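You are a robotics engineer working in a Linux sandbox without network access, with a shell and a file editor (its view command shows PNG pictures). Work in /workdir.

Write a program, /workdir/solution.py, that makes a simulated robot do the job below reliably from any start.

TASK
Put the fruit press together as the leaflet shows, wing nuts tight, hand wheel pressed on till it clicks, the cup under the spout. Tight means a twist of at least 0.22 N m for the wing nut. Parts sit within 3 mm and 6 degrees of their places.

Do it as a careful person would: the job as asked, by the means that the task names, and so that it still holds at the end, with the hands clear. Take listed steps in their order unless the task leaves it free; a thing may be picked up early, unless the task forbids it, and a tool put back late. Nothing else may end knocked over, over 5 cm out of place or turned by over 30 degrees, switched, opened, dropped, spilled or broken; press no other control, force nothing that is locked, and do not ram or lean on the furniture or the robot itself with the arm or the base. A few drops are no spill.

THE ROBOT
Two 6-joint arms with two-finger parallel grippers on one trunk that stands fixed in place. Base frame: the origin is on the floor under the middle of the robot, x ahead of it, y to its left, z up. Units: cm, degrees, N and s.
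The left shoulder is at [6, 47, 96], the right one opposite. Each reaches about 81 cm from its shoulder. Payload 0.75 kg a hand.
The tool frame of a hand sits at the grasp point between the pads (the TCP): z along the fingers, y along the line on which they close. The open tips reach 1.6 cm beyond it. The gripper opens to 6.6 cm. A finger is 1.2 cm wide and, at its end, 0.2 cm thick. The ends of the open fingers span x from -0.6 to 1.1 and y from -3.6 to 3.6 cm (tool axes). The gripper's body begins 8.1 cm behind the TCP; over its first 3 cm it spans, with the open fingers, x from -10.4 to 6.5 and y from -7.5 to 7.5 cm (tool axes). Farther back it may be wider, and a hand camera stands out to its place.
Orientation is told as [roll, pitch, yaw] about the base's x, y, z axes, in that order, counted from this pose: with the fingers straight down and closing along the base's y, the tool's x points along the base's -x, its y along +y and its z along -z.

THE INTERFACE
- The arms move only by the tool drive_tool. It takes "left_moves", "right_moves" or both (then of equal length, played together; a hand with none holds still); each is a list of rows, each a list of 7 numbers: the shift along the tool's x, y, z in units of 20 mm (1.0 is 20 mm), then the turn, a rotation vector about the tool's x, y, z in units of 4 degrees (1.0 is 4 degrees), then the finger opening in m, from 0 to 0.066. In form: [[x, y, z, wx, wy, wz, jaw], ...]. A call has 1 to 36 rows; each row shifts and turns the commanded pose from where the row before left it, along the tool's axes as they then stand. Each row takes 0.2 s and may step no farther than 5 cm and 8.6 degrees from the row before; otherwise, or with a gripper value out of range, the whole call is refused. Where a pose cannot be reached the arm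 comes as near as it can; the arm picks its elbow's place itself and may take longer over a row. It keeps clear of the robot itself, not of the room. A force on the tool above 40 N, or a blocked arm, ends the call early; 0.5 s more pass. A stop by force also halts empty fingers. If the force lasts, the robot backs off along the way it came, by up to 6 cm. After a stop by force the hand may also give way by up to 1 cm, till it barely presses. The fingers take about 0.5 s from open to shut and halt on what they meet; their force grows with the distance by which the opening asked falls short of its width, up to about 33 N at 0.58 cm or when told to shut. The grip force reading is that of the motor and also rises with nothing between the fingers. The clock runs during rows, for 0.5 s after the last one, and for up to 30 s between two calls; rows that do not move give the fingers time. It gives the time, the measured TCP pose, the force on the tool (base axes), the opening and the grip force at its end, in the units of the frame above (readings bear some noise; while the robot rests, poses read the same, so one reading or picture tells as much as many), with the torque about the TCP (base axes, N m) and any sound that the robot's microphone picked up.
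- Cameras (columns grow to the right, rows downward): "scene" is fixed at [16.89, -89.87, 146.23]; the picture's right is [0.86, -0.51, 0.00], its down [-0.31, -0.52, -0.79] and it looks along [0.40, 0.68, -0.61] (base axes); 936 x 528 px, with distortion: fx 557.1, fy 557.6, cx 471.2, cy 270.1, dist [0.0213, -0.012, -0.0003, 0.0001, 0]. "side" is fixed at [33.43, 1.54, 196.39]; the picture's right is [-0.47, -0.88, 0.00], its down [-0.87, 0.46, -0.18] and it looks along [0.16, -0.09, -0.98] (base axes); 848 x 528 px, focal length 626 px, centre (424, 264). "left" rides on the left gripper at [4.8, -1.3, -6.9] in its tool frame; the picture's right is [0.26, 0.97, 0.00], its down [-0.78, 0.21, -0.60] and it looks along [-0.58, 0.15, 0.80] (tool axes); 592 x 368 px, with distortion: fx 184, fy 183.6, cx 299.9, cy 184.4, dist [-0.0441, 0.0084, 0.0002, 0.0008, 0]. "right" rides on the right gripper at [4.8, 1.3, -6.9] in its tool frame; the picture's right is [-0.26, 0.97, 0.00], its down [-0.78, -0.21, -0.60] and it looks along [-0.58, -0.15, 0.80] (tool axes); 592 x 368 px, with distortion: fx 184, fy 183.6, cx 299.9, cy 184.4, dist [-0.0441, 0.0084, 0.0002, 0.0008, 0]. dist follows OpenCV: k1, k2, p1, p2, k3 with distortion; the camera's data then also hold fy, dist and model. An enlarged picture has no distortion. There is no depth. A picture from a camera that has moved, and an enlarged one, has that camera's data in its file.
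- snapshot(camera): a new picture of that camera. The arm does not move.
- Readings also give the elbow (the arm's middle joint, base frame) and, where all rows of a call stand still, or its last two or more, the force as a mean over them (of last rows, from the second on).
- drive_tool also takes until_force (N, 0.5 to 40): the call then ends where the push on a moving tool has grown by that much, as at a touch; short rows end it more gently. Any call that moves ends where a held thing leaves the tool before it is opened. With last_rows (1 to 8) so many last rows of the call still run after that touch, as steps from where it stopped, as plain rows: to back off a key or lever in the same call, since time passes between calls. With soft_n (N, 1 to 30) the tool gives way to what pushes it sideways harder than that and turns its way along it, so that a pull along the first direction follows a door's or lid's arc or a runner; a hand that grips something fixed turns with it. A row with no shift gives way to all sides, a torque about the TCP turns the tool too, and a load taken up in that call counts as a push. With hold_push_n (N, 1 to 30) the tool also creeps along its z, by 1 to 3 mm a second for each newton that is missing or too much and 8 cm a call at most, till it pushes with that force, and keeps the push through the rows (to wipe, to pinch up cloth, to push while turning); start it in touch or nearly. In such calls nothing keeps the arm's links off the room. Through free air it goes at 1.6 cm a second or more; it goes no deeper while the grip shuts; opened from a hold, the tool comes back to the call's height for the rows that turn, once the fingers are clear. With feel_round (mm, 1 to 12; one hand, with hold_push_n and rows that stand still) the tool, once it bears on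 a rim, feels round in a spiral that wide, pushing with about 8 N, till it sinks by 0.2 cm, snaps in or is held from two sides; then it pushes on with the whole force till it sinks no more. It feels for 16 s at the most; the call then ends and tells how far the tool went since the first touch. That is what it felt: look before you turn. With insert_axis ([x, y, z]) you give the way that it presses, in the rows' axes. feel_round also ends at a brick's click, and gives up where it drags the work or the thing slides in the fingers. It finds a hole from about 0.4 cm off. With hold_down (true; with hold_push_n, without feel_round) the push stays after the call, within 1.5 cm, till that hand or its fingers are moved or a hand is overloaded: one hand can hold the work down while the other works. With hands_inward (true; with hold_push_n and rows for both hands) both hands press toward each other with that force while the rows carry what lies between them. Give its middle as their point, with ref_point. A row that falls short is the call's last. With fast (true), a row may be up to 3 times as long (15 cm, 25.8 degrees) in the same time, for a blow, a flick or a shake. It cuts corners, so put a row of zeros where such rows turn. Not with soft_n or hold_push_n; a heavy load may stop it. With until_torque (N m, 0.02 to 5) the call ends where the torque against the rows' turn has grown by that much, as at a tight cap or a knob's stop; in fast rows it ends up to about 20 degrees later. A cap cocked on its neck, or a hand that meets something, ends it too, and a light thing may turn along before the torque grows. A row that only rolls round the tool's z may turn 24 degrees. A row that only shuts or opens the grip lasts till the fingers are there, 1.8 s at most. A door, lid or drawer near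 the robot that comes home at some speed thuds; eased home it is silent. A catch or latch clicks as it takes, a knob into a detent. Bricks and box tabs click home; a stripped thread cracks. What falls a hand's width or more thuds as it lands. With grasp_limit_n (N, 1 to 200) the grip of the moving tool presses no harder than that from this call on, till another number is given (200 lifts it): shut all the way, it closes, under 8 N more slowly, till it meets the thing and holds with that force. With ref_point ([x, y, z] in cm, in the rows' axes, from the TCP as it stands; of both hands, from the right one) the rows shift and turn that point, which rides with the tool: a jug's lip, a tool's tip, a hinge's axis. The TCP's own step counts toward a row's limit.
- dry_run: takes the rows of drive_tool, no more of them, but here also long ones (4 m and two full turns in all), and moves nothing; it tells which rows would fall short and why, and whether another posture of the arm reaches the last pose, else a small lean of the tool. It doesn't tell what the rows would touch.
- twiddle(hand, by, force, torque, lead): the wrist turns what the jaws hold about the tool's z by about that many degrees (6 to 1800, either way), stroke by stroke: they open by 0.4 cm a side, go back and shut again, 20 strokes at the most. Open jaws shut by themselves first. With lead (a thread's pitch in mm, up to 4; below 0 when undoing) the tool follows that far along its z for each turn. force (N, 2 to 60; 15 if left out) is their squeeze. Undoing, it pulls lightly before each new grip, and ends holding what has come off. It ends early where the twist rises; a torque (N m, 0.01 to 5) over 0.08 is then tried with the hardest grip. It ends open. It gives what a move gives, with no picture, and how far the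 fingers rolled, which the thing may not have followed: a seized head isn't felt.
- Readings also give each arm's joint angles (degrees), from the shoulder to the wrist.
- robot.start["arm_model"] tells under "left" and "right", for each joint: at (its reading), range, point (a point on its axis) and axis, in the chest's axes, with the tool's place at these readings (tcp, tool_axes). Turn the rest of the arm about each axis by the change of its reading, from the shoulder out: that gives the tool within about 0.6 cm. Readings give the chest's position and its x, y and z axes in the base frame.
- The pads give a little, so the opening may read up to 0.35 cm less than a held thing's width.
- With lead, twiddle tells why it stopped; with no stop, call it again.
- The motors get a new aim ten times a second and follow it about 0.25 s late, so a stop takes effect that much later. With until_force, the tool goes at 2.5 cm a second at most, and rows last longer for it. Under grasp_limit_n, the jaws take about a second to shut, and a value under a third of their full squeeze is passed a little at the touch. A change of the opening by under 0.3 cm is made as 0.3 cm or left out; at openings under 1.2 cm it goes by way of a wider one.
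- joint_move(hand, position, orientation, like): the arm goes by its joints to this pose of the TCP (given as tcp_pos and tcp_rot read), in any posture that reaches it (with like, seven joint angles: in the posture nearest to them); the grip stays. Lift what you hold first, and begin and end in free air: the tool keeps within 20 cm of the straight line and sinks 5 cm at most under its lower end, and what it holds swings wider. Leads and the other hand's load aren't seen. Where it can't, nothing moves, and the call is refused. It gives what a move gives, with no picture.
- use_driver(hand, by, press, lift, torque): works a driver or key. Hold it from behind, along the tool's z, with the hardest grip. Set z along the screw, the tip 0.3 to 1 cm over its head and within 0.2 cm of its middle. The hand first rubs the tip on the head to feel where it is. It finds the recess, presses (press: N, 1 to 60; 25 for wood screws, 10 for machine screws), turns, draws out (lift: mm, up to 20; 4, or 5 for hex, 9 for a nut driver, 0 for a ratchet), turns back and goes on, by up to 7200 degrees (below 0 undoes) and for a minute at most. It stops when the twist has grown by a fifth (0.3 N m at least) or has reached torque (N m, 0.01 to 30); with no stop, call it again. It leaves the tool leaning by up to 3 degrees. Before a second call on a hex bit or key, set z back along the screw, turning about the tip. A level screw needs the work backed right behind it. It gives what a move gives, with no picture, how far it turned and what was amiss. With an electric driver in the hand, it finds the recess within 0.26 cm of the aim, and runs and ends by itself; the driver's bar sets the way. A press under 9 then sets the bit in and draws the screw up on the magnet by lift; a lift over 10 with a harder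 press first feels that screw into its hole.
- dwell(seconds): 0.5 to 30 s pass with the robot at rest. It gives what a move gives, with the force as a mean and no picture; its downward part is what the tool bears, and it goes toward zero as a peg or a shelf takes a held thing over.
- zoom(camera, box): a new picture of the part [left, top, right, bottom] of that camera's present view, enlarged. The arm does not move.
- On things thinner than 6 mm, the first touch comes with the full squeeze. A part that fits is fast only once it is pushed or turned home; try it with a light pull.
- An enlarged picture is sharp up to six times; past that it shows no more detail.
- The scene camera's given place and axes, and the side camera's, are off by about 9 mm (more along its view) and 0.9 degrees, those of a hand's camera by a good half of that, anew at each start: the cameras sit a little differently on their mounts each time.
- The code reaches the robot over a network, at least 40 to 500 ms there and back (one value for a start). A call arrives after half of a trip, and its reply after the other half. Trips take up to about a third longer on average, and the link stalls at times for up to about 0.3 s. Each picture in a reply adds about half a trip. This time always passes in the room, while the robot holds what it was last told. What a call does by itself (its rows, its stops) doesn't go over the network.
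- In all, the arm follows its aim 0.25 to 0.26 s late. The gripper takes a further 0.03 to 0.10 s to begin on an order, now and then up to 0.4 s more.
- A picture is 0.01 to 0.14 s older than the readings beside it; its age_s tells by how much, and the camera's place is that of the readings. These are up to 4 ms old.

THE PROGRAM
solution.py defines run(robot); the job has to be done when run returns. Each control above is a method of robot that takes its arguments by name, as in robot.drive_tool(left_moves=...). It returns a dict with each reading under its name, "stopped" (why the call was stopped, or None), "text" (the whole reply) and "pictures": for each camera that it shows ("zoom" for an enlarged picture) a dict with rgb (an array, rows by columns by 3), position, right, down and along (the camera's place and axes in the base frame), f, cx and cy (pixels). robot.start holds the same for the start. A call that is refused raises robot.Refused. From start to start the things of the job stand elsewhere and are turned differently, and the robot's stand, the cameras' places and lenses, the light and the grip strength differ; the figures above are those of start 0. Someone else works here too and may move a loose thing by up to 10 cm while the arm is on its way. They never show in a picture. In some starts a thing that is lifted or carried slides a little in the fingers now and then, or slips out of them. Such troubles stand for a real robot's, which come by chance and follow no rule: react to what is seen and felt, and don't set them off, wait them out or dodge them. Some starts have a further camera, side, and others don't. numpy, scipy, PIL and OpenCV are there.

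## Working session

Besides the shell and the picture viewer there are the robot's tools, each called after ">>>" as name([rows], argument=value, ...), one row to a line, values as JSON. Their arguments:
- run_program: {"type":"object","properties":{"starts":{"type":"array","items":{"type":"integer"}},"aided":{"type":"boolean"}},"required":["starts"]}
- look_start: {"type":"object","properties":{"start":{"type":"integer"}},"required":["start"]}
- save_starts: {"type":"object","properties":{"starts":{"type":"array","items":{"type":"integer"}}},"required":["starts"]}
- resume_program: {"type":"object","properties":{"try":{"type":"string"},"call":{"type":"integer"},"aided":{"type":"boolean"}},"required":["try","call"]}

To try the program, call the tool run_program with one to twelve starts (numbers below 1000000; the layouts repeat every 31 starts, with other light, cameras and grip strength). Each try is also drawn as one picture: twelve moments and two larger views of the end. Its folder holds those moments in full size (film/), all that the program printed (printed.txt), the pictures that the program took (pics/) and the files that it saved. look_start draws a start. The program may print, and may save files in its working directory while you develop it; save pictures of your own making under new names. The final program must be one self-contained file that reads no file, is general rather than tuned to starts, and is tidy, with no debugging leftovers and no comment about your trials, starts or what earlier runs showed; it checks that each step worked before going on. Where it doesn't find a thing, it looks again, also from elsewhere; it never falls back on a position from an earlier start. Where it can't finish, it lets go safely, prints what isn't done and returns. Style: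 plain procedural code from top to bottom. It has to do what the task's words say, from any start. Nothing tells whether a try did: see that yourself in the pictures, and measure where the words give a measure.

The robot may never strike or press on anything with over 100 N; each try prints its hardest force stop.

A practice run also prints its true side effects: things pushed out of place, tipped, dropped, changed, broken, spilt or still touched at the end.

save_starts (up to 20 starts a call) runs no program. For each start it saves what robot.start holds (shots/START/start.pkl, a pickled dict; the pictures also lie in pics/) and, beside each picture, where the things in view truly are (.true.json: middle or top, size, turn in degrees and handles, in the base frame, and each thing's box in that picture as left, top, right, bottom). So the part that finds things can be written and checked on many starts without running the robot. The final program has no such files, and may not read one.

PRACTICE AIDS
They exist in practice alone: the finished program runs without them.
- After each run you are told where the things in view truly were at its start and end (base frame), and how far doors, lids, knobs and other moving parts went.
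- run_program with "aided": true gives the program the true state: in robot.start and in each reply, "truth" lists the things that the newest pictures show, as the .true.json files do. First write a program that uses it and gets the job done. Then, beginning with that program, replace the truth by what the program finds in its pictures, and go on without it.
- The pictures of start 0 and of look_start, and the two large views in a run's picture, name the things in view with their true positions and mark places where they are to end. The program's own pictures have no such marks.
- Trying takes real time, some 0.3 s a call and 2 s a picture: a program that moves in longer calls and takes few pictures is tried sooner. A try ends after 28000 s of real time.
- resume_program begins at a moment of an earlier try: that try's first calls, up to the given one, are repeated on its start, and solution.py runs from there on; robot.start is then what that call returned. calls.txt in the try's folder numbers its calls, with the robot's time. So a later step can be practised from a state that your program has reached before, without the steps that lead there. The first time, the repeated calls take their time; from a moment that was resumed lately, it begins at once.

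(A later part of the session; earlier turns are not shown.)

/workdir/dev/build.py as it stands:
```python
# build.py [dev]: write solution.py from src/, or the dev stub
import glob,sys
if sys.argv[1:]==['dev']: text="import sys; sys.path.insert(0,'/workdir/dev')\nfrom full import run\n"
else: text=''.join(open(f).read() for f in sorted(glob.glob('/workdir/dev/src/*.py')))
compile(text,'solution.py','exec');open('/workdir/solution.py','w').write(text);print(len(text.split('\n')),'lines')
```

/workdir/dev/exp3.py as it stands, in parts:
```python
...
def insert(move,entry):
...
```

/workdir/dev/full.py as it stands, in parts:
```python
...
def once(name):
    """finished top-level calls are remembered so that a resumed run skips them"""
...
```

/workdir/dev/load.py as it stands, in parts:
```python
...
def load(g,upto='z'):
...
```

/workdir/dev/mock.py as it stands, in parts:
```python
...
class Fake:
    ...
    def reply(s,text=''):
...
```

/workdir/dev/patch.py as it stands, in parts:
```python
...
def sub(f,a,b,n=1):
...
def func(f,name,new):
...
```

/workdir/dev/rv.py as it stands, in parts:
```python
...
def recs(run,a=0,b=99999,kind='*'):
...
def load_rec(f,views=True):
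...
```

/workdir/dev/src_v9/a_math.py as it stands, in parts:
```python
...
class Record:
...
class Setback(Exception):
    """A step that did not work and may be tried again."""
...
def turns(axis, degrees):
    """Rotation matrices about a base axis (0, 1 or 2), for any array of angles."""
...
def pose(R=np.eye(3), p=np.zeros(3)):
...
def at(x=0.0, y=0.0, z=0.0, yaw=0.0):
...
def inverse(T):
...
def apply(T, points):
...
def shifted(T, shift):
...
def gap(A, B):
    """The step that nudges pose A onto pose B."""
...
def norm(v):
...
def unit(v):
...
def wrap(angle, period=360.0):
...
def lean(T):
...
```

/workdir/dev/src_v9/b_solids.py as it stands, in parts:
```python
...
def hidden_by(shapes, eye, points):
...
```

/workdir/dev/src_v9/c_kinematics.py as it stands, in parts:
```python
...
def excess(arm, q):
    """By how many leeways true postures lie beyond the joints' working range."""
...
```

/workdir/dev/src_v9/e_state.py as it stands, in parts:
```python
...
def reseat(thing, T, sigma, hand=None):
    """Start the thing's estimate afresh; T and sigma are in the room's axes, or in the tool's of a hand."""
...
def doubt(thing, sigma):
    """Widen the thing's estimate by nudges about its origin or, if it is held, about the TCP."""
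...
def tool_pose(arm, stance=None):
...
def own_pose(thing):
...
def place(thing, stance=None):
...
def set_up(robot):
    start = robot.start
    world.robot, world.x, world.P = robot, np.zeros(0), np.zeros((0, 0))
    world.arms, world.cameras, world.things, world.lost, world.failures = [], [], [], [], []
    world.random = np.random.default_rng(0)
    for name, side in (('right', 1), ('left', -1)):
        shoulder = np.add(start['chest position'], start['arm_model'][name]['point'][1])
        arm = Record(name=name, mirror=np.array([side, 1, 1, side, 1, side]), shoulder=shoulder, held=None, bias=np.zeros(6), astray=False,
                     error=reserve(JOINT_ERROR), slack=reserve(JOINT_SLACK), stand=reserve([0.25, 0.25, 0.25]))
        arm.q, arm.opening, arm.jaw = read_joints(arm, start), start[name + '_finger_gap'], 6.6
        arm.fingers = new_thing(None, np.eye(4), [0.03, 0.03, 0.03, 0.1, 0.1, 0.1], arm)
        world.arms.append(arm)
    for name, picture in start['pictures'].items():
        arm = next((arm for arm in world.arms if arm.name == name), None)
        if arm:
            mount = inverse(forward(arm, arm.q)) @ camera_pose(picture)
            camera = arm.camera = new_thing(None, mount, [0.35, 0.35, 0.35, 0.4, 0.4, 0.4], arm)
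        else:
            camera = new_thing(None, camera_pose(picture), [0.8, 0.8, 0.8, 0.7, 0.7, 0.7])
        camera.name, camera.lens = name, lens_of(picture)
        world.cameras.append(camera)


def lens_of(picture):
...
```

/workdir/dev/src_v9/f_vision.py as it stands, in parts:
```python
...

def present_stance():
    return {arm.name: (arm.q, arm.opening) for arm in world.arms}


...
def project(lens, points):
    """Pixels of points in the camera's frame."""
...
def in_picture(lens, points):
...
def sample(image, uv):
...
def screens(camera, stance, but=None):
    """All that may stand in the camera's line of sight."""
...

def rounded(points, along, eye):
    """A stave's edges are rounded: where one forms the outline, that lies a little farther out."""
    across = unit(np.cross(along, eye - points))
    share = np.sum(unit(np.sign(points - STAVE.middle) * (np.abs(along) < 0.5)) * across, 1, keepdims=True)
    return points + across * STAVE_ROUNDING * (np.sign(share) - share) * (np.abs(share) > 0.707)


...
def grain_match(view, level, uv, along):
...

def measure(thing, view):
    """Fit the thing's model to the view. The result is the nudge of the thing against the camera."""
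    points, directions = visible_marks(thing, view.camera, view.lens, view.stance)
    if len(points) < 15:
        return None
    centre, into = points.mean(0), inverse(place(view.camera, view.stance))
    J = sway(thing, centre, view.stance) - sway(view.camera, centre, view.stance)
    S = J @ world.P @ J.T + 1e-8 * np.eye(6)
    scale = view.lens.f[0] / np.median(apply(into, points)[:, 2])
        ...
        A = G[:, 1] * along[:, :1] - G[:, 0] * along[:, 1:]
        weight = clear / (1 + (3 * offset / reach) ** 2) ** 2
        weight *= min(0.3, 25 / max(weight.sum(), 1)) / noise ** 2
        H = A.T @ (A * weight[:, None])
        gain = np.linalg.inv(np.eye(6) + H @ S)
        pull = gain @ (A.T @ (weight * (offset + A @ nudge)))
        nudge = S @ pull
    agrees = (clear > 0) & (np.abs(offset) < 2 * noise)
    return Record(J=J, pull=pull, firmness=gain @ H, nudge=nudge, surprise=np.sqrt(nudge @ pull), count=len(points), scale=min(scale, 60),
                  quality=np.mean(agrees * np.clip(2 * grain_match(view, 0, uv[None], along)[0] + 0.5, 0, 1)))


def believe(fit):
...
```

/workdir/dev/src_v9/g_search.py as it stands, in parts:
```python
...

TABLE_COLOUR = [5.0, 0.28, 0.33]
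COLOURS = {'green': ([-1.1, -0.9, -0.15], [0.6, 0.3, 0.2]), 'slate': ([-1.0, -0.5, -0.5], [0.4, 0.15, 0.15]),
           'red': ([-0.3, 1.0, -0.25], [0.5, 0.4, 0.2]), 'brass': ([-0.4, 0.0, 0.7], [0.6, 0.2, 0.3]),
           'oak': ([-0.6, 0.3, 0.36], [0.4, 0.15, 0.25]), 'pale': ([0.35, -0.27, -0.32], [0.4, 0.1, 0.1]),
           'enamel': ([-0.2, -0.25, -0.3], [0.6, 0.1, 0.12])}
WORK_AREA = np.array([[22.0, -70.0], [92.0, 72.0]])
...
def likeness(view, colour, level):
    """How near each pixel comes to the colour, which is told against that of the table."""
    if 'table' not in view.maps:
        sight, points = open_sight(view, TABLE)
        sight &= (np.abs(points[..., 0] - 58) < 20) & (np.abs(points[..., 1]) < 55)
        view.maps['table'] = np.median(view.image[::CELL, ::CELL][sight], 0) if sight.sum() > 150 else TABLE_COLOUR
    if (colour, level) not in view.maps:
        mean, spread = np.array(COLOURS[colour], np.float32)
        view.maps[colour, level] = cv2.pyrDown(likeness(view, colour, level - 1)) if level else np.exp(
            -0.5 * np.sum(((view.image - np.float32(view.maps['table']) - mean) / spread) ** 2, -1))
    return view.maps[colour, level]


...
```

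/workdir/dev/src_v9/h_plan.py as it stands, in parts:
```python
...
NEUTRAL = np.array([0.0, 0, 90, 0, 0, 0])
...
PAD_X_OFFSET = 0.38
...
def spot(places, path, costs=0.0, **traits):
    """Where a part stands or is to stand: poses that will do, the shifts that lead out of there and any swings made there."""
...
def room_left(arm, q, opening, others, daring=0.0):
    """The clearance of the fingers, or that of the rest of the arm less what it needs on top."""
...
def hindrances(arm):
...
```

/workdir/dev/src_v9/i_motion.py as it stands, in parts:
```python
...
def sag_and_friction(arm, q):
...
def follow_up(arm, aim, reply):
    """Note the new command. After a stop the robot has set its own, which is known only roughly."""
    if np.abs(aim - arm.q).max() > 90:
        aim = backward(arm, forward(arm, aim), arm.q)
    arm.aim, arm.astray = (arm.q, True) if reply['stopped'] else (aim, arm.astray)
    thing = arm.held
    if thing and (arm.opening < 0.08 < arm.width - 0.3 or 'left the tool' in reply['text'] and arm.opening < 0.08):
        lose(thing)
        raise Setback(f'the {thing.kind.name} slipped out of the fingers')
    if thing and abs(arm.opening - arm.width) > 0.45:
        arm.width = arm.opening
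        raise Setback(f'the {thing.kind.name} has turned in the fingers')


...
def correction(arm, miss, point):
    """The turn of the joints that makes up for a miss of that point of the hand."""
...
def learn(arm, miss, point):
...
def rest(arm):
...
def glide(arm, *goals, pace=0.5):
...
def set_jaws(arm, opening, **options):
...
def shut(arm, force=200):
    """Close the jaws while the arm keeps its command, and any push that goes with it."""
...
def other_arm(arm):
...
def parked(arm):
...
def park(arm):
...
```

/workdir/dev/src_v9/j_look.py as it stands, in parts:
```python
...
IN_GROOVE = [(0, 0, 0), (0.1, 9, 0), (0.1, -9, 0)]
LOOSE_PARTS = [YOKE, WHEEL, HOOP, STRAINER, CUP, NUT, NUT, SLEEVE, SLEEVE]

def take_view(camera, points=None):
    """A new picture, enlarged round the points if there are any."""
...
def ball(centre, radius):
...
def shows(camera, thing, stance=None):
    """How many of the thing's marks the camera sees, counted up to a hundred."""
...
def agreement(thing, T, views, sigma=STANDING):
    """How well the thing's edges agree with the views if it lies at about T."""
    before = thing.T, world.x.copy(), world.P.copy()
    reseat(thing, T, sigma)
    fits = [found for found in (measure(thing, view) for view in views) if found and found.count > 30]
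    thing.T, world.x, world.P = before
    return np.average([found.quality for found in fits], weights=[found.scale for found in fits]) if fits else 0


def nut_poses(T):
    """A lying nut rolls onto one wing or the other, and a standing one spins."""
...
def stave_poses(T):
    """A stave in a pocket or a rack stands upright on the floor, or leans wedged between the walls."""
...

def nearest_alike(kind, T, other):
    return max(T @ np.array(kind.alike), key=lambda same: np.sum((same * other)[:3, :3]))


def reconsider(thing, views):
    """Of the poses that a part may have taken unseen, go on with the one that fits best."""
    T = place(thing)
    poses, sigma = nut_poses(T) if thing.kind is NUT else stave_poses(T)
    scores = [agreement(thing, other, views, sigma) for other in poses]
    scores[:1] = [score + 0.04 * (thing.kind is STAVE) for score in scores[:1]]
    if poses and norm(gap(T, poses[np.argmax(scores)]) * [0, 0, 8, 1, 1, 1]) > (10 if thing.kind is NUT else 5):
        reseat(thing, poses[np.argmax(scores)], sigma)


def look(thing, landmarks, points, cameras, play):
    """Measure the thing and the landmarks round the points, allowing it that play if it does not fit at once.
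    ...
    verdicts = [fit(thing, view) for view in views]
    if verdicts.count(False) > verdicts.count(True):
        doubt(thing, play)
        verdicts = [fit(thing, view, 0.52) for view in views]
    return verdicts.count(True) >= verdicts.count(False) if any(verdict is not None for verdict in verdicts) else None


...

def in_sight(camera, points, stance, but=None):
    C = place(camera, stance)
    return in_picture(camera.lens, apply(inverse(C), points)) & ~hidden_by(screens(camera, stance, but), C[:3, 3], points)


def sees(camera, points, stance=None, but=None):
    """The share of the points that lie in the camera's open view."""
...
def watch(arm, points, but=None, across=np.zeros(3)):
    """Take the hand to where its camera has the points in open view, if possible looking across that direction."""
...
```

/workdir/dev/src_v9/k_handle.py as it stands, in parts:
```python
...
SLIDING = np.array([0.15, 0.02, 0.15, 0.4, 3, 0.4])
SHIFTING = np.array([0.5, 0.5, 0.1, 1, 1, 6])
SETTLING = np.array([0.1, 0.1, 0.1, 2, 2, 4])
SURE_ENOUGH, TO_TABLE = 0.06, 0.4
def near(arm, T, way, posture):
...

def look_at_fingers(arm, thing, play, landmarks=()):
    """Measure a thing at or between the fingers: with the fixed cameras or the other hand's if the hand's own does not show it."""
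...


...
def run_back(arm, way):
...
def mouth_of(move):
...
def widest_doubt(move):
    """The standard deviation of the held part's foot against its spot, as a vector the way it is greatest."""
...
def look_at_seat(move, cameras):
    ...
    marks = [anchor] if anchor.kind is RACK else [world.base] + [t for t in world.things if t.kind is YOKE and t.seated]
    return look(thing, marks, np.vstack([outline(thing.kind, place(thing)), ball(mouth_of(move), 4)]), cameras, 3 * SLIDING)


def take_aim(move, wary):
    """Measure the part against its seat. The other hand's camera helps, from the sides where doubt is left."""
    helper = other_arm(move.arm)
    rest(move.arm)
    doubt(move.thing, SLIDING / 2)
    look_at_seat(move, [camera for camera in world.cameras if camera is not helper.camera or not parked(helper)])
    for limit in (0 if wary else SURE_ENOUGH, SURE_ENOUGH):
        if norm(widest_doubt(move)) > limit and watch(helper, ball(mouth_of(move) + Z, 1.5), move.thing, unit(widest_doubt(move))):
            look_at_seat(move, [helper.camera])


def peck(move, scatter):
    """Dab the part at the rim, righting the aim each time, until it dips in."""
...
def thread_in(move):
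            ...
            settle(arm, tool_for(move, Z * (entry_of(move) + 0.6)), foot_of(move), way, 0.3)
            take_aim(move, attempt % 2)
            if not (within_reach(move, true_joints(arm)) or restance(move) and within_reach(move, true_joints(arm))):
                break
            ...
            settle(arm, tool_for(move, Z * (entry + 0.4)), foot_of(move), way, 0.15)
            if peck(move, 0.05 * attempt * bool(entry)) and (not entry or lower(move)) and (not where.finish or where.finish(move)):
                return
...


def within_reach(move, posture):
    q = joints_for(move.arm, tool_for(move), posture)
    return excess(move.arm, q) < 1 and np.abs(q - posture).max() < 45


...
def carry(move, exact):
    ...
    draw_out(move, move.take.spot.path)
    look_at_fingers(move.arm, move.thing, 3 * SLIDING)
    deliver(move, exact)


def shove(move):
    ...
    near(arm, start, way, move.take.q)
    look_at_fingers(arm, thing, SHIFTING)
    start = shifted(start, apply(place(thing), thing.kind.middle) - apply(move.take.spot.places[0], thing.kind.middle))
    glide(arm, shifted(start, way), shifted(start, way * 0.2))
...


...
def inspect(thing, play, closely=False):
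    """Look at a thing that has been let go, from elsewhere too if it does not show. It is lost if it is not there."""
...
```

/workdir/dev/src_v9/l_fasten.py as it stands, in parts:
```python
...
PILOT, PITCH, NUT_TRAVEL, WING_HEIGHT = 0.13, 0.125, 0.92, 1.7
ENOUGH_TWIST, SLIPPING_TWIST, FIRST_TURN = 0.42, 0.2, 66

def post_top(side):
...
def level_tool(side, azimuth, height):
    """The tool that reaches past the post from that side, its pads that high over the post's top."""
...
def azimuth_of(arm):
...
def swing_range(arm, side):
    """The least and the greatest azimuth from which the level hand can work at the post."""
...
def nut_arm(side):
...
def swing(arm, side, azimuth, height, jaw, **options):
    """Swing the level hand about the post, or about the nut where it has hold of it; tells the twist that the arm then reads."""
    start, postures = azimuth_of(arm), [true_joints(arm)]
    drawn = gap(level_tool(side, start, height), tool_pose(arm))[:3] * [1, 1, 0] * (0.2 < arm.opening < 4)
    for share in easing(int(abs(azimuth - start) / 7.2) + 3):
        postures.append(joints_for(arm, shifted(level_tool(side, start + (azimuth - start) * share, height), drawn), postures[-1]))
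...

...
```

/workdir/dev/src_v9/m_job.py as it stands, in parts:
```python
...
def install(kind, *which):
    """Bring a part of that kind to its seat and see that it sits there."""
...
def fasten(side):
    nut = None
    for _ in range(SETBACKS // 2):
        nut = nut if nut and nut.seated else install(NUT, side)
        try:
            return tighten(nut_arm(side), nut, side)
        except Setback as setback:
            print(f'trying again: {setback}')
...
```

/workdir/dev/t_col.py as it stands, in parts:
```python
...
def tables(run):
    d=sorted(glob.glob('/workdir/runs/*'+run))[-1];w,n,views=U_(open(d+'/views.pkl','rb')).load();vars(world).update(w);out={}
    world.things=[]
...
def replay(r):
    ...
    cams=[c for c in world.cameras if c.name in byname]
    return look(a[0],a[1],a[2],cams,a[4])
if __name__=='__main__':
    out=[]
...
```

```bash
cd /workdir/dev; cat > p24.py <<'E'
from patch import *
# ---- nuts
sub('i_',"""    arm.aim, arm.astray = (arm.q, True) if reply['stopped'] else (aim, arm.astray)
""","""    arm.aim, arm.astray = (arm.q + 0.75 * sag_and_friction(arm, arm.q)[0], True) if reply['stopped'] else (aim, arm.astray)
""")
sub('l_',"ENOUGH_TWIST, SLIPPING_TWIST, FIRST_TURN = 0.42, 0.2, 66","ENOUGH_TWIST, PRYING_TWIST, SLIPPING_TWIST, FIRST_TURN = 0.42, 0.27, 0.2, 66")
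sub('l_',"""    drawn = gap(level_tool(side, start, height), tool_pose(arm))[:3] * [1, 1, 0] * (0.2 < arm.opening < 4)
""","""    meant = level_tool(side, start, height)
    drawn = meant[:3, :3] @ ((inverse(meant) @ tool_pose(arm))[:3, 3] * [0, 1, 0.5]) * (0.2 < arm.opening < 4)
""")
func('l_','tighten','''
def take_hold(arm, side, azimuth, level):
    """Swing the open hand back and shut it on the nut. What it misses after a stop tells the command that the robot has set."""
    goal, hub = level_tool(side, azimuth, level), apply(post_top(side), Z * level)
    for attempt in range(8):
        swing(arm, side, azimuth, level, 5.2)
        miss = gap(tool_pose(arm), goal)
        if arm.astray:
            arm.aim, arm.astray = arm.aim - correction(arm, miss, hub), False
        else:
            learn(arm, 0.5 * miss, hub)
        if norm(miss[:3]) < 0.45 + 0.1 * attempt and not shut(arm, 22)['stopped'] and arm.opening > 0.7:
            return True
        set_jaws(arm, 5.2, may_stop=True, grasp_limit_n=200)
        swing(arm, side, azimuth - 25, level, 5.2)
    return False


def stroke(arm, side, level, steps, idle):
    """Turn the held nut step by step. Tells 1 if it resists and pries the jaws apart, and 0.5 if they slip on the tips of its wings.
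    A twist in the last step alone may come from the hand brushing the spindle."""
    narrowest, slipping = arm.opening, False
    for azimuth, readings in zip(steps, idle):
        reading = swing(arm, side, azimuth, level, 0, grasp_limit_n=200 if arm.opening > 1.6 else 22, until_torque=0.7)
        twist, narrowest = reading - np.median(readings), min(narrowest, arm.opening)
        if arm.opening > 1.6 and (twist > PRYING_TWIST and arm.opening > narrowest + 0.3 or twist > ENOUGH_TWIST and azimuth > steps[-1]):
            return 1
        if not twist < ENOUGH_TWIST:
            break
        if slipping and twist > SLIPPING_TWIST:
            return 0.5
        slipping = arm.opening > 2.9 and twist > SLIPPING_TWIST
        readings += [reading] if twist < SLIPPING_TWIST else []
    return 0


def tighten(arm, nut, side, allowance):
    """Run the nut down stroke by stroke until the twist has grown well over that of the idle swing, and see that it is down on the yoke."""
    low, high = swing_range(arm, side)
    steps, proof = np.linspace(high, low, 2 + int((high - low) / 15))[1:], 0
    depth = post_top(side)[2, 3] - place(nut)[2, 3]
    park(other_arm(arm))
    set_jaws(arm, 5.2, may_stop=True, grasp_limit_n=200)
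    tool = level_tool(side, (low + high) / 2, WING_HEIGHT - depth)
    near(arm, tool, -4.5 * tool[:3, 2], NEUTRAL)
    glide(arm, shifted(tool, -4.5 * tool[:3, 2]), tool)
    swing(arm, side, high, WING_HEIGHT - depth, 5.2)
    idle = [[swing(arm, side, azimuth, WING_HEIGHT - depth, 5.2)] for azimuth in steps]
    for _ in range(48):
        if proof >= 1 or not take_hold(arm, side, high, WING_HEIGHT - depth):
            break
        proof += stroke(arm, side, WING_HEIGHT - depth, steps, idle)
        depth = NUT_TRAVEL if proof else min(depth + PITCH * (0.5 if high - low > 112 else 0.25), NUT_TRAVEL)
        reseat(nut, post_top(side) @ at(z=-depth, yaw=azimuth_of(arm) + 90 * (arm.opening > 2.9)), [0.05, 0.05, 0.25, 1, 1, 15])
        if proof:
            rest(arm)
        set_jaws(arm, 5.2, may_stop=True, grasp_limit_n=200)
    run_back(arm, -4.5 * tool_pose(arm)[:3, 2])
    arm.astray = True
    inspect(nut, [0, 0, 0.3, 0, 0, 20])
    if proof < 1 or post_top(side)[2, 3] - place(nut)[2, 3] < NUT_TRAVEL - allowance:
        raise Setback('the wing nut is still loose')
''')
sub('m_',"""    for _ in range(SETBACKS // 2):
        nut = nut if nut and nut.seated else install(NUT, side)
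        try:
            return tighten(nut_arm(side), nut, side)
""","""    for attempt in range(SETBACKS // 2):
        nut = nut if nut and nut.seated else install(NUT, side)
        try:
            return tighten(nut_arm(side), nut, side, 0.1 + 0.05 * attempt)
""")
# ---- colour check of staves
sub('e_',"camera.name, camera.lens = name, lens_of(picture)","camera.name, camera.lens, camera.tables = name, lens_of(picture), []")
sub('g_',"TABLE_COLOUR = [5.0, 0.28, 0.33]\n","")
sub('f_',"""def present_stance():""","""TABLE_COLOUR = [5.0, 0.28, 0.33]
STAVE_CORE = np.array([(x, 0, z) for x in (-0.8, 0, 0.8) for z in np.linspace(0.6, STAVE_LENGTH - 0.6, 14)])


def present_stance():""")
sub('g_',"""        view.maps['table'] = np.median(view.image[::CELL, ::CELL][sight], 0) if sight.sum() > 150 else TABLE_COLOUR
""","""        view.maps['table'] = np.median(view.image[::CELL, ::CELL][sight], 0) if sight.sum() > 150 else table_colour(view.camera)
        view.camera.tables.append(view.maps['table'])
""")
sub('f_','''def measure(thing, view):''','''def table_colour(camera):
    return np.median(camera.tables or [TABLE_COLOUR], 0)


def oaken(stave, view, points):
    """How fully the view shows those of the stave's points that it sees in a colour warmer than the table's, or in deep shade."""
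    uv = project(view.lens, apply(inverse(place(view.camera, view.stance)), points))
    light, red, yellow = (sample(view.image, uv[None])[0] - table_colour(view.camera))[in_sight(view.camera, points, view.stance, stave)].T
    return np.clip(1.25 - 2 * np.sum((red + yellow < 0.08) & (light > -1.55)) / (len(light) + 4), 0, 1)


def measure(thing, view):''')
sub('f_',"""    return Record(J=J, pull=pull, firmness=gain @ H, nudge=nudge, surprise=np.sqrt(nudge @ pull), count=len(points), scale=min(scale, 60),
                  quality=np.mean(agrees * np.clip(2 * grain_match(view, 0, uv[None], along)[0] + 0.5, 0, 1)))""",
"""    quality = np.mean(agrees * np.clip(2 * grain_match(view, 0, uv[None], along)[0] + 0.5, 0, 1))
    if thing.kind is STAVE:
        quality *= oaken(thing, view, centre + nudge[:3] + (apply(place(thing, view.stance), STAVE_CORE) - centre) @ rot(nudge[3:]).T)
    return Record(J=J, pull=pull, firmness=gain @ H, nudge=nudge, surprise=np.sqrt(nudge @ pull), count=len(points), scale=min(scale, 60), quality=quality)""")
sub('j_','''def in_sight(camera, points, stance, but=None):
    C = place(camera, stance)
    return in_picture(camera.lens, apply(inverse(C), points)) & ~hidden_by(screens(camera, stance, but), C[:3, 3], points)


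''','')
sub('f_','''def rounded(points''','''def in_sight(camera, points, stance, but=None, lens=None):
    C = place(camera, stance)
    return in_picture(lens or camera.lens, apply(inverse(C), points)) & ~hidden_by(screens(camera, stance, but), C[:3, 3], points)


def rounded(points''')
sub('f_',"""    light, red, yellow = (sample(view.image, uv[None])[0] - table_colour(view.camera))[in_sight(view.camera, points, view.stance, stave)].T
""","""    seen = in_sight(view.camera, points, view.stance, stave, view.lens)
    light, red, yellow = (sample(view.image, uv[None])[0, seen] - table_colour(view.camera)).T
""")
# ---- held parts that have turned
sub('j_',"""    reseat(thing, T, sigma)
    fits = [found""","""    reseat(thing, T, sigma, thing.hand)
    fits = [found""")
sub('j_','''def nearest_alike(''','''def slipped_poses(T):
    """A held part may pivot between the pads and slide along them."""
    pads = at(PAD_X_OFFSET, 0, 0.8)
    return [pads @ pose(turns(1, turn), slide * T[:3, 2] * [1, 0, 1]) @ inverse(pads) @ T
            for slide in (0, -0.8, 0.8) for turn in (0, -10, 10, -20, 20, -30, 30)], [0.4, 0.08, 0.4, 1.5, 4, 1.5]


def nearest_alike(''')
func('j_','reconsider','''
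def reconsider(thing, views):
    """Of the poses that a part may have taken unseen, go on with the one that fits best."""
    T = own_pose(thing)
    poses, sigma = slipped_poses(T) if thing.hand else nut_poses(T) if thing.kind is NUT else stave_poses(T)
    scores = [agreement(thing, other, views, sigma) for other in poses]
    scores[:1] = [score + (0.12 if thing.hand else 0.04 * (thing.kind is STAVE)) for score in scores[:1]]
    if poses and norm(gap(T, poses[np.argmax(scores)]) * [0, 0, 8, 1, 1, 1]) > (10 if thing.kind is NUT and not thing.hand else 5):
        reseat(thing, poses[np.argmax(scores)], sigma, thing.hand)
''')
sub('j_',"""    if verdicts.count(False) > verdicts.count(True):
        doubt(thing, play)
""","""    if verdicts.count(False) > (0 if thing.hand else verdicts.count(True)):
        doubt(thing, play)
        if thing.hand:
            reconsider(thing, views)
""")
func('k_','take_aim','''
def take_aim(move, wary):
    """Measure the part against its seat, unless it can't be made out. The other hand's camera helps, from the sides where doubt is left."""
    helper = other_arm(move.arm)
    rest(move.arm)
    doubt(move.thing, SLIDING / 2)
    seen = look_at_seat(move, [camera for camera in world.cameras if camera is not helper.camera or not parked(helper)])
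    for limit in (0 if wary else SURE_ENOUGH, SURE_ENOUGH):
        if norm(widest_doubt(move)) > limit and watch(helper, ball(mouth_of(move) + Z, 1.5), move.thing, unit(widest_doubt(move))):
            seen = look_at_seat(move, [helper.camera])
    return seen is not False
''')
sub('k_',"""            take_aim(move, attempt % 2)
""","""            aimed = take_aim(move, attempt % 2)
""")
sub('k_',"if peck(move, 0.05 * attempt","if aimed and peck(move, 0.05 * attempt")
sub('k_',"""    return excess(move.arm, q) < 1 and np.abs(q - posture).max() < 45
""","""    room = room_left(move.arm, q, move.arm.opening, hindrances(move.arm), move.put.spot.daring)
    return excess(move.arm, q) < 1 and np.abs(q - posture).max() < 45 and room > -0.5
""")
E
python p24.py; grep -n "def room_left" -A10 src/h_plan.py | head -3; sed -n 1,160p src/b_solids.py | grep -n "def clearance" -A28
```

```text
109:def room_left(arm, q, opening, others, daring=0.0):
110-    """The clearance of the fingers, or that of the rest of the arm less what it needs on top."""
111-    shapes = arm_shapes(arm, q, opening)
93:def clearance(shapes, others, enough, too_little=0.0):
94-    """The least distance from a list of (model, pose) to a scenery, exact between the two bounds."""
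95-    least = enough
96-    for a, A in shapes:
97-        T = others.into @ A
98-        R, half = T[:, :3, :3], a.high - a.middle
99-        offset = R @ a.middle + T[:, :3, 3] - others.middles
100-        apart = np.maximum(np.abs(offset) - np.abs(R) @ half - others.halves,
101-                           np.abs(offset[:, None] @ R)[:, 0] - (others.halves[:, None] @ np.abs(R))[:, 0] - half).max(1)
102-        for k in np.nonzero(apart < max(least, 0))[0]:
103-            b = others.shapes[k][0]
104-            for m, points in ((b, apply(T[k], a.skin)), (a, apply(inverse(T[k]), b.skin))):
105-                inside = np.abs(points - m.middle) < m.high - m.middle + max(least, 0)
106-                points = points[inside[:, 0] & inside[:, 1] & inside[:, 2]]
107-                if len(points):
108-                    least = min(least, distance(m, points).min())
109-            if least < too_little:
110-                return least
111-    return least
112-
113-
114-def blocks(m, eye, points):
115-    """Which lines of sight from eye to points (in the model's frame) the model cuts."""
116-    length = norm(points - eye)
117-    rays = (points - eye) / length[:, None]
118-    hidden = np.zeros(len(points), bool)
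119-    if len(m.planes):
120-        to = m.middles - eye
121-        i, j = np.nonzero(np.sum(to ** 2, 1) - (rays @ to.T) ** 2 < m.radii ** 2)
```

```bash
cd /workdir/dev; cat > t_rep.py <<'E'
# replay recorded looks with the present code; print where the outcome differs
from t_col import *
def errk(thing,truth):
    B=place(world.base);N=at(*(np.round(B[:2,3]/5)*5),74);c=apply(N@inverse(B)@place(thing),thing.kind.middle)
    L=[t for t in truth or [] if thing.kind.name in t['name'] and 'centre' in t]
    if not L: return 'none'
    t=min(L,key=lambda t:norm(np.array(t['centre'])-c))
    return '%.2f tilt %s/%.0f'%(norm(np.array(t['centre'])-c),t.get('tilt'),abs(wrap(lean(place(thing)),180)))
_fit9=G['fit']
if __name__=='__main__':
  for run in sys.argv[1:]:
    run,*rng=run.split(':')
    for c in getattr(world,'cameras',[]): c.tables=[]
    d=sorted(glob.glob('/workdir/runs/*'+run))[-1];w,n,views=U_(open(d+'/views.pkl','rb')).load();vars(world).update(w);world.things=[]
    for c in world.cameras: c.tables=[]
    for v in views: likeness(v,'oak',0)
    tb={c.name:c.tables for c in world.cameras};N=0
    for f in recs(run,*map(int,rng),kind='look'):
        r=load_rec(f,False)
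        if r.args[0].kind is not STAVE and not r.args[0].hand: continue
        r=load_rec(f);t=r.args[0];T0=t.T
        for c in world.cameras: c.tables=tb[c.name]
        x0=world.x;world.x=r.after[0];old=place(t);eo=errk(t,r.truth);world.x=x0
        t0=time.time()
        try: res=replay(r)
        except KeyError: continue
        N+=1;g=gap(old,place(t))
        if res!=r.result or t.hand and (norm(g[:3])>0.4 or norm(g[3:])>3):
            print(r.name,t.kind.name,r.stack[-2],[v.camera.name[:2] for v in r.views],r.result,'->',res,'moved %.1f %.0f'%(norm(g[:3]),norm(g[3:])),'err',eo,'->',errk(t,r.truth),'%.1fs'%(time.time()-t0),flush=True)
    print(run,N)
E
(python t_rep.py 054_start199 054_start191 054_start206 054_start208 054_start211) > /tmp/a.txt 2>&1 & (python t_rep.py 054_start192 054_start195 054_start213 054_start214 054_start215 054_start217) > /tmp/b.txt 2>&1; wait; cat /tmp/a.txt /tmp/b.txt | cut -c1-200
```

```text
199:409 stave carry ['ri'] True -> True moved 3.0 11 err 1.15 tilt 8/10 -> 1.16 tilt 8/15 0.9s
199:414 stave deliver ['ri'] True -> True moved 1.4 10 err 1.01 tilt 5/12 -> 1.49 tilt 5/21 0.9s
199:431 stave take_aim ['sc', 'ri'] True -> True moved 0.5 2 err 1.36 tilt 18/4 -> 1.70 tilt 18/3 1.8s
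199:435 stave take_aim ['le'] False -> True moved 4.0 20 err 1.31 tilt 18/4 -> 3.34 tilt 18/19 0.8s
199:438 stave take_aim ['le'] True -> True moved 1.9 17 err 2.88 tilt 18/6 -> 3.46 tilt 18/20 0.8s
199:723 stave take_aim ['ri', 'le'] True -> True moved 2.9 23 err 1.17 tilt 25/2 -> 0.10 tilt 25/25 1.9s
199:727 stave take_aim ['ri'] False -> True moved 2.9 23 err 1.22 tilt 25/2 -> 0.08 tilt 25/25 1.1s
199:730 stave take_aim ['ri'] False -> True moved 2.9 23 err 1.20 tilt 25/2 -> 0.08 tilt 25/25 1.2s
199:742 stave sits_well ['sc', 'ri', 'le', 'si'] True -> False moved 0.3 9 err 3.17 tilt 1/2 -> 3.16 tilt 1/3 1.6s
199:803 stave grasp ['le'] True -> False moved 0.5 2 err 17.07 tilt 1/2 -> 16.55 tilt 1/0 0.3s
199:807 stave grasp ['si'] True -> False moved 0.9 2 err 16.34 tilt 1/3 -> 17.12 tilt 1/2 0.3s
199:846 stave grasp ['le'] True -> False moved 0.4 1 err 32.11 tilt 1/90 -> 32.49 tilt 1/90 0.1s
199:866 stave grasp ['le'] True -> False moved 0.1 0 err 32.18 tilt 1/90 -> 32.16 tilt 1/90 0.1s
054_start199 132
191:236 stave take_aim ['sc', 'ri', 'le', 'si'] True -> True moved 0.6 1 err 0.10 tilt 2/1 -> 0.61 tilt 2/2 3.1s
054_start191 106
054_start206 114
208:483 stave take_aim ['ri', 'si'] True -> True moved 0.5 3 err 0.02 tilt 1/1 -> 0.38 tilt 1/3 1.8s
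054_start208 98
211:230 stave take_aim ['sc', 'ri', 'si'] True -> True moved 0.1 5 err 0.06 tilt 10/10 -> 0.16 tilt 10/9 3.0s
054_start211 106
192:135 stave take_aim ['sc', 'ri', 'si'] True -> True moved 0.3 4 err 0.64 tilt 0/3 -> 0.10 tilt 0/1 3.0s
192:140 stave take_aim ['le'] True -> True moved 1.0 3 err 0.14 tilt 0/2 -> 1.03 tilt 0/4 1.0s
192:178 stave deliver ['ri'] True -> True moved 0.4 1 err 1.27 tilt 1/0 -> 1.00 tilt 1/1 0.1s
192:182 stave take_aim ['ri', 'si'] True -> True moved 0.6 6 err 1.29 tilt 0/1 -> 1.37 tilt 0/5 1.9s
192:197 stave take_aim ['ri', 'si'] True -> True moved 1.6 14 err 1.54 tilt 11/3 -> 1.42 tilt 11/17 1.8s
192:212 stave take_aim ['ri', 'le', 'si'] True -> False moved 1.2 2 err 0.81 tilt 3/2 -> 1.54 tilt 3/4 2.6s
192:225 stave take_aim ['ri', 'le', 'si'] True -> False moved 1.3 3 err 0.88 tilt 3/2 -> 1.57 tilt 3/6 2.7s
192:322 stave take_aim ['le'] True -> True moved 0.5 2 err 0.14 tilt 4/5 -> 0.23 tilt 4/5 1.1s
192:398 stave take_aim ['sc', 'ri', 'si'] True -> True moved 0.4 1 err 0.53 tilt 13/13 -> 0.13 tilt 13/14 2.4s
192:614 stave deliver ['ri'] True -> True moved 0.6 1 err 0.68 tilt 3/1 -> 0.37 tilt 3/1 0.1s
054_start192 132
195:106 stave take_aim ['sc', 'le'] True -> True moved 0.1 5 err 0.05 tilt 1/1 -> 0.05 tilt 1/2 2.0s
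195:581 stave sits_well ['sc', 'le', 'si'] True -> False moved 1.2 9 err 0.88 tilt 0/0 -> 0.80 tilt 0/8 1.8s
054_start195 106
213:143 stave take_aim ['sc', 'ri'] True -> True moved 0.6 3 err 0.16 tilt 1/3 -> 0.18 tilt 1/0 2.0s
213:224 stave take_aim ['sc', 'ri', 'si'] True -> True moved 0.3 4 err 0.18 tilt 12/12 -> 0.14 tilt 12/12 2.6s
213:229 stave take_aim ['le'] False -> True moved 1.4 2 err 0.22 tilt 12/12 -> 1.31 tilt 12/14 1.0s
054_start213 108
214:366 stave deliver ['le'] True -> True moved 0.8 5 err 0.23 tilt 2/3 -> 0.17 tilt 2/2 0.1s
214:568 stave take_aim ['le'] True -> True moved 0.2 3 err 0.04 tilt 2/2 -> 0.16 tilt 2/2 1.2s
054_start214 113
054_start215 110
217:142 stave take_aim ['le'] True -> True moved 0.5 2 err 0.11 tilt 2/2 -> 0.43 tilt 2/3 1.1s
217:154 stave take_aim ['sc', 'ri', 'le', 'si'] True -> True moved 1.2 4 err 0.42 tilt 1/3 -> 1.34 tilt 1/1 3.4s
217:767 stave take_aim ['ri', 'si'] True -> True moved 2.1 13 err 0.56 tilt 4/5 -> 0.83 tilt 4/11 1.8s
054_start217 136
```

```bash
cd /workdir/dev; cat > p25.py <<'E'
from patch import *
sub('j_',"    reseat(thing, T, sigma, thing.hand)\n    fits","    reseat(thing, T, sigma)\n    fits")
sub('j_','''def slipped_poses(T):
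    """A held part may pivot between the pads and slide along them."""
    pads = at(PAD_X_OFFSET, 0, 0.8)
    return [pads @ pose(turns(1, turn), slide * T[:3, 2] * [1, 0, 1]) @ inverse(pads) @ T
            for slide in (0, -0.8, 0.8) for turn in (0, -10, 10, -20, 20, -30, 30)], [0.4, 0.08, 0.4, 1.5, 4, 1.5]


''','')
func('j_','reconsider','''
def reconsider(thing, views):
    """Of the poses that a part may have taken unseen, go on with the one that fits best."""
    T = place(thing)
    poses, sigma = nut_poses(T) if thing.kind is NUT else stave_poses(T)
    scores = [agreement(thing, other, views, sigma) for other in poses]
    scores[:1] = [score + 0.04 * (thing.kind is STAVE) for score in scores[:1]]
    if poses and norm(gap(T, poses[np.argmax(scores)]) * [0, 0, 8, 1, 1, 1]) > (10 if thing.kind is NUT else 5):
        reseat(thing, poses[np.argmax(scores)], sigma)


def regain(thing, views):
    """A held part may have pivoted between the pads and slid along them. Go on with the pose that the views together bear out best."""
    T, start, outcomes = own_pose(thing), (thing.T, world.x, world.P), []
    for slip in [None] + SLIPS:
        thing.T, world.x, world.P = [value.copy() for value in start]
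        score, verdicts = 0.1 * len(views) ** 0.5, []
        if slip is not None:
            reseat(thing, at(PAD_X_OFFSET, 0, 0.8) @ slip @ at(-PAD_X_OFFSET, 0, -0.8) @ T, np.zeros(6), thing.hand)
            doubt(thing, [0.35, 0.08, 0.35, 1.2, 5, 1.2])
            score = -0.03 * norm(gap(np.eye(4), slip) * [1, 1, 1, 0.1, 0.1, 0.1])
        for view in views:
            found = measure(thing, view)
            if found and found.count > 30:
                score += min(found.count / 120, 1) * (found.quality - 0.25)
                verdicts.append(found.quality > 0.48)
                if verdicts[-1]:
                    believe(found)
        outcomes.append((score, verdicts, thing.T, world.x, world.P))
    _, verdicts, thing.T, world.x, world.P = max(outcomes, key=lambda outcome: outcome[0])
    return verdicts
''')
func('j_','look','''
def views_of(thing, landmarks, points, cameras):
    """Pictures from those of the cameras that show the thing, the hands' first, with the landmarks in them measured."""
    views = [take_view(camera, points) for camera in cameras if shows(camera, thing) > 35]
    for view in views:
        for landmark in landmarks:
            fit(landmark, view)
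    return views


def look(thing, landmarks, points, cameras, play=None):
    """Measure the thing and the landmarks round the points, allowing it that play if it does not fit at once.
    Tells whether it is there, or None if no camera sees its place."""
    views = views_of(thing, landmarks, points, cameras)
    if thing.kind in (NUT, STAVE) and not thing.hand:
        reconsider(thing, views)
    before = world.x, world.P.copy()
    verdicts = [fit(thing, view) for view in views]
    if thing.hand and False in verdicts:
        world.x, world.P = before
        views += views_of(thing, landmarks, points, [camera for camera in world.cameras if camera not in cameras])
        verdicts = regain(thing, sorted(views, key=lambda view: -view.lens.f[0] / norm(place(view.camera)[:3, 3] - place(thing)[:3, 3])))
    elif verdicts.count(False) > verdicts.count(True):
        doubt(thing, play)
        verdicts = [fit(thing, view, 0.52) for view in views]
    return verdicts.count(True) >= verdicts.count(False) if any(verdict is not None for verdict in verdicts) else None
''')
sub('j_',"LOOSE_PARTS = [","""SLIPS = [pose(turns(1, turn), [x, 0, z]) for turn in range(-30, 31, 10) for x, z in ((0, 0), (0.8, 0), (-0.8, 0), (0, 0.8), (0, -0.8))]
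LOOSE_PARTS = [""")
sub('j_',""", the hands' first, with""",", with")
E
python p25.py; grep -n "class Record" -A6 src/a_math.py; sed -i 's/    return look(a\[0\],a\[1\],a\[2\],cams,a\[4\])/    G["views_of"].__globals__["shows"]=lambda c,t,s=None: 99*(c.name in byname)\n    return look(a[0],a[1],a[2],cams,a[4])/' t_col.py
(python t_rep.py 054_start199 054_start191 054_start206 054_start208 054_start211) > /tmp/a.txt 2>&1 & (python t_rep.py 054_start192 054_start195 054_start213 054_start214 054_start215 054_start217) > /tmp/b.txt 2>&1; wait; cat /tmp/a.txt /tmp/b.txt | cut -c1-200
```

```text
12:class Record:
13-    def __init__(self, **fields):
14-        vars(self).update(fields)
15-
16-
17-class Setback(Exception):
18-    """A step that did not work and may be tried again."""
199:211 stave take_aim ['sc', 'ri', 'si'] True -> True moved 0.0 3 err 0.14 tilt 1/1 -> 0.13 tilt 1/1 3.8s
199:409 stave carry ['ri'] True -> True moved 1.2 3 err 1.15 tilt 8/10 -> 0.39 tilt 8/8 2.0s
199:414 stave deliver ['ri'] True -> True moved 1.6 10 err 1.01 tilt 5/12 -> 0.24 tilt 5/4 1.2s
199:419 stave take_aim ['sc', 'ri'] True -> True moved 2.1 12 err 1.18 tilt 13/3 -> 0.14 tilt 13/13 2.5s
199:431 stave take_aim ['sc', 'ri'] True -> True moved 2.6 16 err 1.36 tilt 18/4 -> 0.18 tilt 18/19 2.2s
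199:435 stave take_aim ['le'] False -> True moved 2.6 16 err 1.31 tilt 18/4 -> 0.33 tilt 18/18 1.0s
199:438 stave take_aim ['le'] True -> True moved 4.4 20 err 2.88 tilt 18/6 -> 0.42 tilt 18/18 1.1s
199:723 stave take_aim ['ri', 'le'] True -> True moved 2.8 23 err 1.17 tilt 25/2 -> 0.15 tilt 25/25 3.6s
199:727 stave take_aim ['ri'] False -> True moved 3.1 24 err 1.22 tilt 25/2 -> 0.82 tilt 25/25 2.0s
199:730 stave take_aim ['ri'] False -> True moved 2.9 23 err 1.20 tilt 25/2 -> 0.13 tilt 25/25 1.9s
199:742 stave sits_well ['sc', 'ri', 'le', 'si'] True -> False moved 0.3 9 err 3.17 tilt 1/2 -> 3.16 tilt 1/3 1.7s
199:803 stave grasp ['le'] True -> False moved 0.5 2 err 17.07 tilt 1/2 -> 16.55 tilt 1/0 0.4s
199:807 stave grasp ['si'] True -> False moved 0.9 2 err 16.34 tilt 1/3 -> 17.12 tilt 1/2 0.3s
199:846 stave grasp ['le'] True -> False moved 0.4 1 err 32.11 tilt 1/90 -> 32.49 tilt 1/90 0.1s
199:866 stave grasp ['le'] True -> False moved 0.1 0 err 32.18 tilt 1/90 -> 32.16 tilt 1/90 0.1s
054_start199 132
191:236 stave take_aim ['sc', 'ri', 'le', 'si'] True -> True moved 0.1 5 err 0.10 tilt 2/1 -> 0.04 tilt 2/1 3.9s
054_start191 106
206:423 stave take_aim ['sc', 'ri', 'le', 'si'] True -> True moved 0.1 4 err 0.06 tilt 4/4 -> 0.09 tilt 4/4 4.7s
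206:493 stave take_aim ['sc', 'le', 'si'] True -> True moved 0.2 4 err 0.11 tilt 2/3 -> 0.07 tilt 2/2 3.6s
054_start206 114
054_start208 98
211:230 stave take_aim ['sc', 'ri', 'si'] True -> True moved 0.1 5 err 0.06 tilt 10/10 -> 0.15 tilt 10/9 3.7s
054_start211 106
192:135 stave take_aim ['sc', 'ri', 'si'] True -> True moved 0.3 4 err 0.64 tilt 0/3 -> 0.10 tilt 0/1 3.8s
192:178 stave deliver ['ri'] True -> True moved 0.4 1 err 1.27 tilt 1/0 -> 1.00 tilt 1/1 0.1s
192:197 stave take_aim ['ri', 'si'] True -> True moved 1.2 10 err 1.54 tilt 11/3 -> 1.43 tilt 11/13 2.5s
192:322 stave take_aim ['le'] True -> True moved 0.6 2 err 0.14 tilt 4/5 -> 0.35 tilt 4/5 1.6s
192:614 stave deliver ['ri'] True -> True moved 0.6 1 err 0.68 tilt 3/1 -> 0.37 tilt 3/1 0.1s
054_start192 132
195:581 stave sits_well ['sc', 'le', 'si'] True -> False moved 1.2 9 err 0.88 tilt 0/0 -> 0.80 tilt 0/8 1.3s
054_start195 106
213:143 stave take_aim ['sc', 'ri'] True -> True moved 0.6 3 err 0.16 tilt 1/3 -> 0.20 tilt 1/0 2.5s
213:224 stave take_aim ['sc', 'ri', 'si'] True -> True moved 0.2 5 err 0.18 tilt 12/12 -> 0.19 tilt 12/12 3.6s
213:229 stave take_aim ['le'] False -> True moved 0.5 8 err 0.22 tilt 12/12 -> 0.64 tilt 12/6 1.0s
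054_start213 108
214:366 stave deliver ['le'] True -> True moved 0.8 5 err 0.23 tilt 2/3 -> 0.17 tilt 2/2 0.1s
054_start214 113
054_start215 110
217:154 stave take_aim ['sc', 'ri', 'le', 'si'] True -> True moved 0.7 4 err 0.42 tilt 1/3 -> 0.10 tilt 1/1 4.7s
054_start217 136
```

```bash
cd /workdir/dev; cat > p26.py <<'E'
from patch import *
sub('j_',"cameras, play=None):","cameras, play=SHIFTING):")
sub('j_','''allowing it that play if it does not fit at once.
    Tells''','''allowing a loose thing that play if it does not fit at once.
    Tells''')
sub('k_',"SHIFTING = np.array([0.5, 0.5, 0.1, 1, 1, 6])\n","")
sub('j_',"LOOSE_PARTS = [","SHIFTING = np.array([0.5, 0.5, 0.1, 1, 1, 6])\nLOOSE_PARTS = [")
sub('k_',"def look_at_fingers(arm, thing, play, landmarks=()):","def look_at_fingers(arm, thing, play=SHIFTING, landmarks=()):")
sub('k_',"look_at_fingers(move.arm, move.thing, 3 * SLIDING)","look_at_fingers(move.arm, move.thing)")
sub('k_',"look_at_fingers(arm, thing, SHIFTING)\n","look_at_fingers(arm, thing)\n")
sub('k_',", cameras, 3 * SLIDING)",", cameras)")
sub('/workdir/dev/t_col.py',"cams,a[4])","cams,*a[4:])")
E
python p26.py; python build.py; python -c "
import sys;sys.path.insert(0,'/workdir');import solution"; python build.py dev; cat /workdir/solution.py; cp -r src src_v10; (time QUICK=1 timeout 500 python mock.py 3 2>&1 | tail -5)
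```

```text
2483 lines
3 lines
import sys; sys.path.insert(0,'/workdir/dev')
from full import run
3 [50. -5.] sle:l50:8> {giving up: a wing nut could not be tightened; not done: the left wing nut, the right wing nut, the hand wheel, the cup yoke@fasten} | 0 calls 0 rows 0 pics 85 s 
real	1m28.055s
user	1m25.716s
sys	0m0.207s
```

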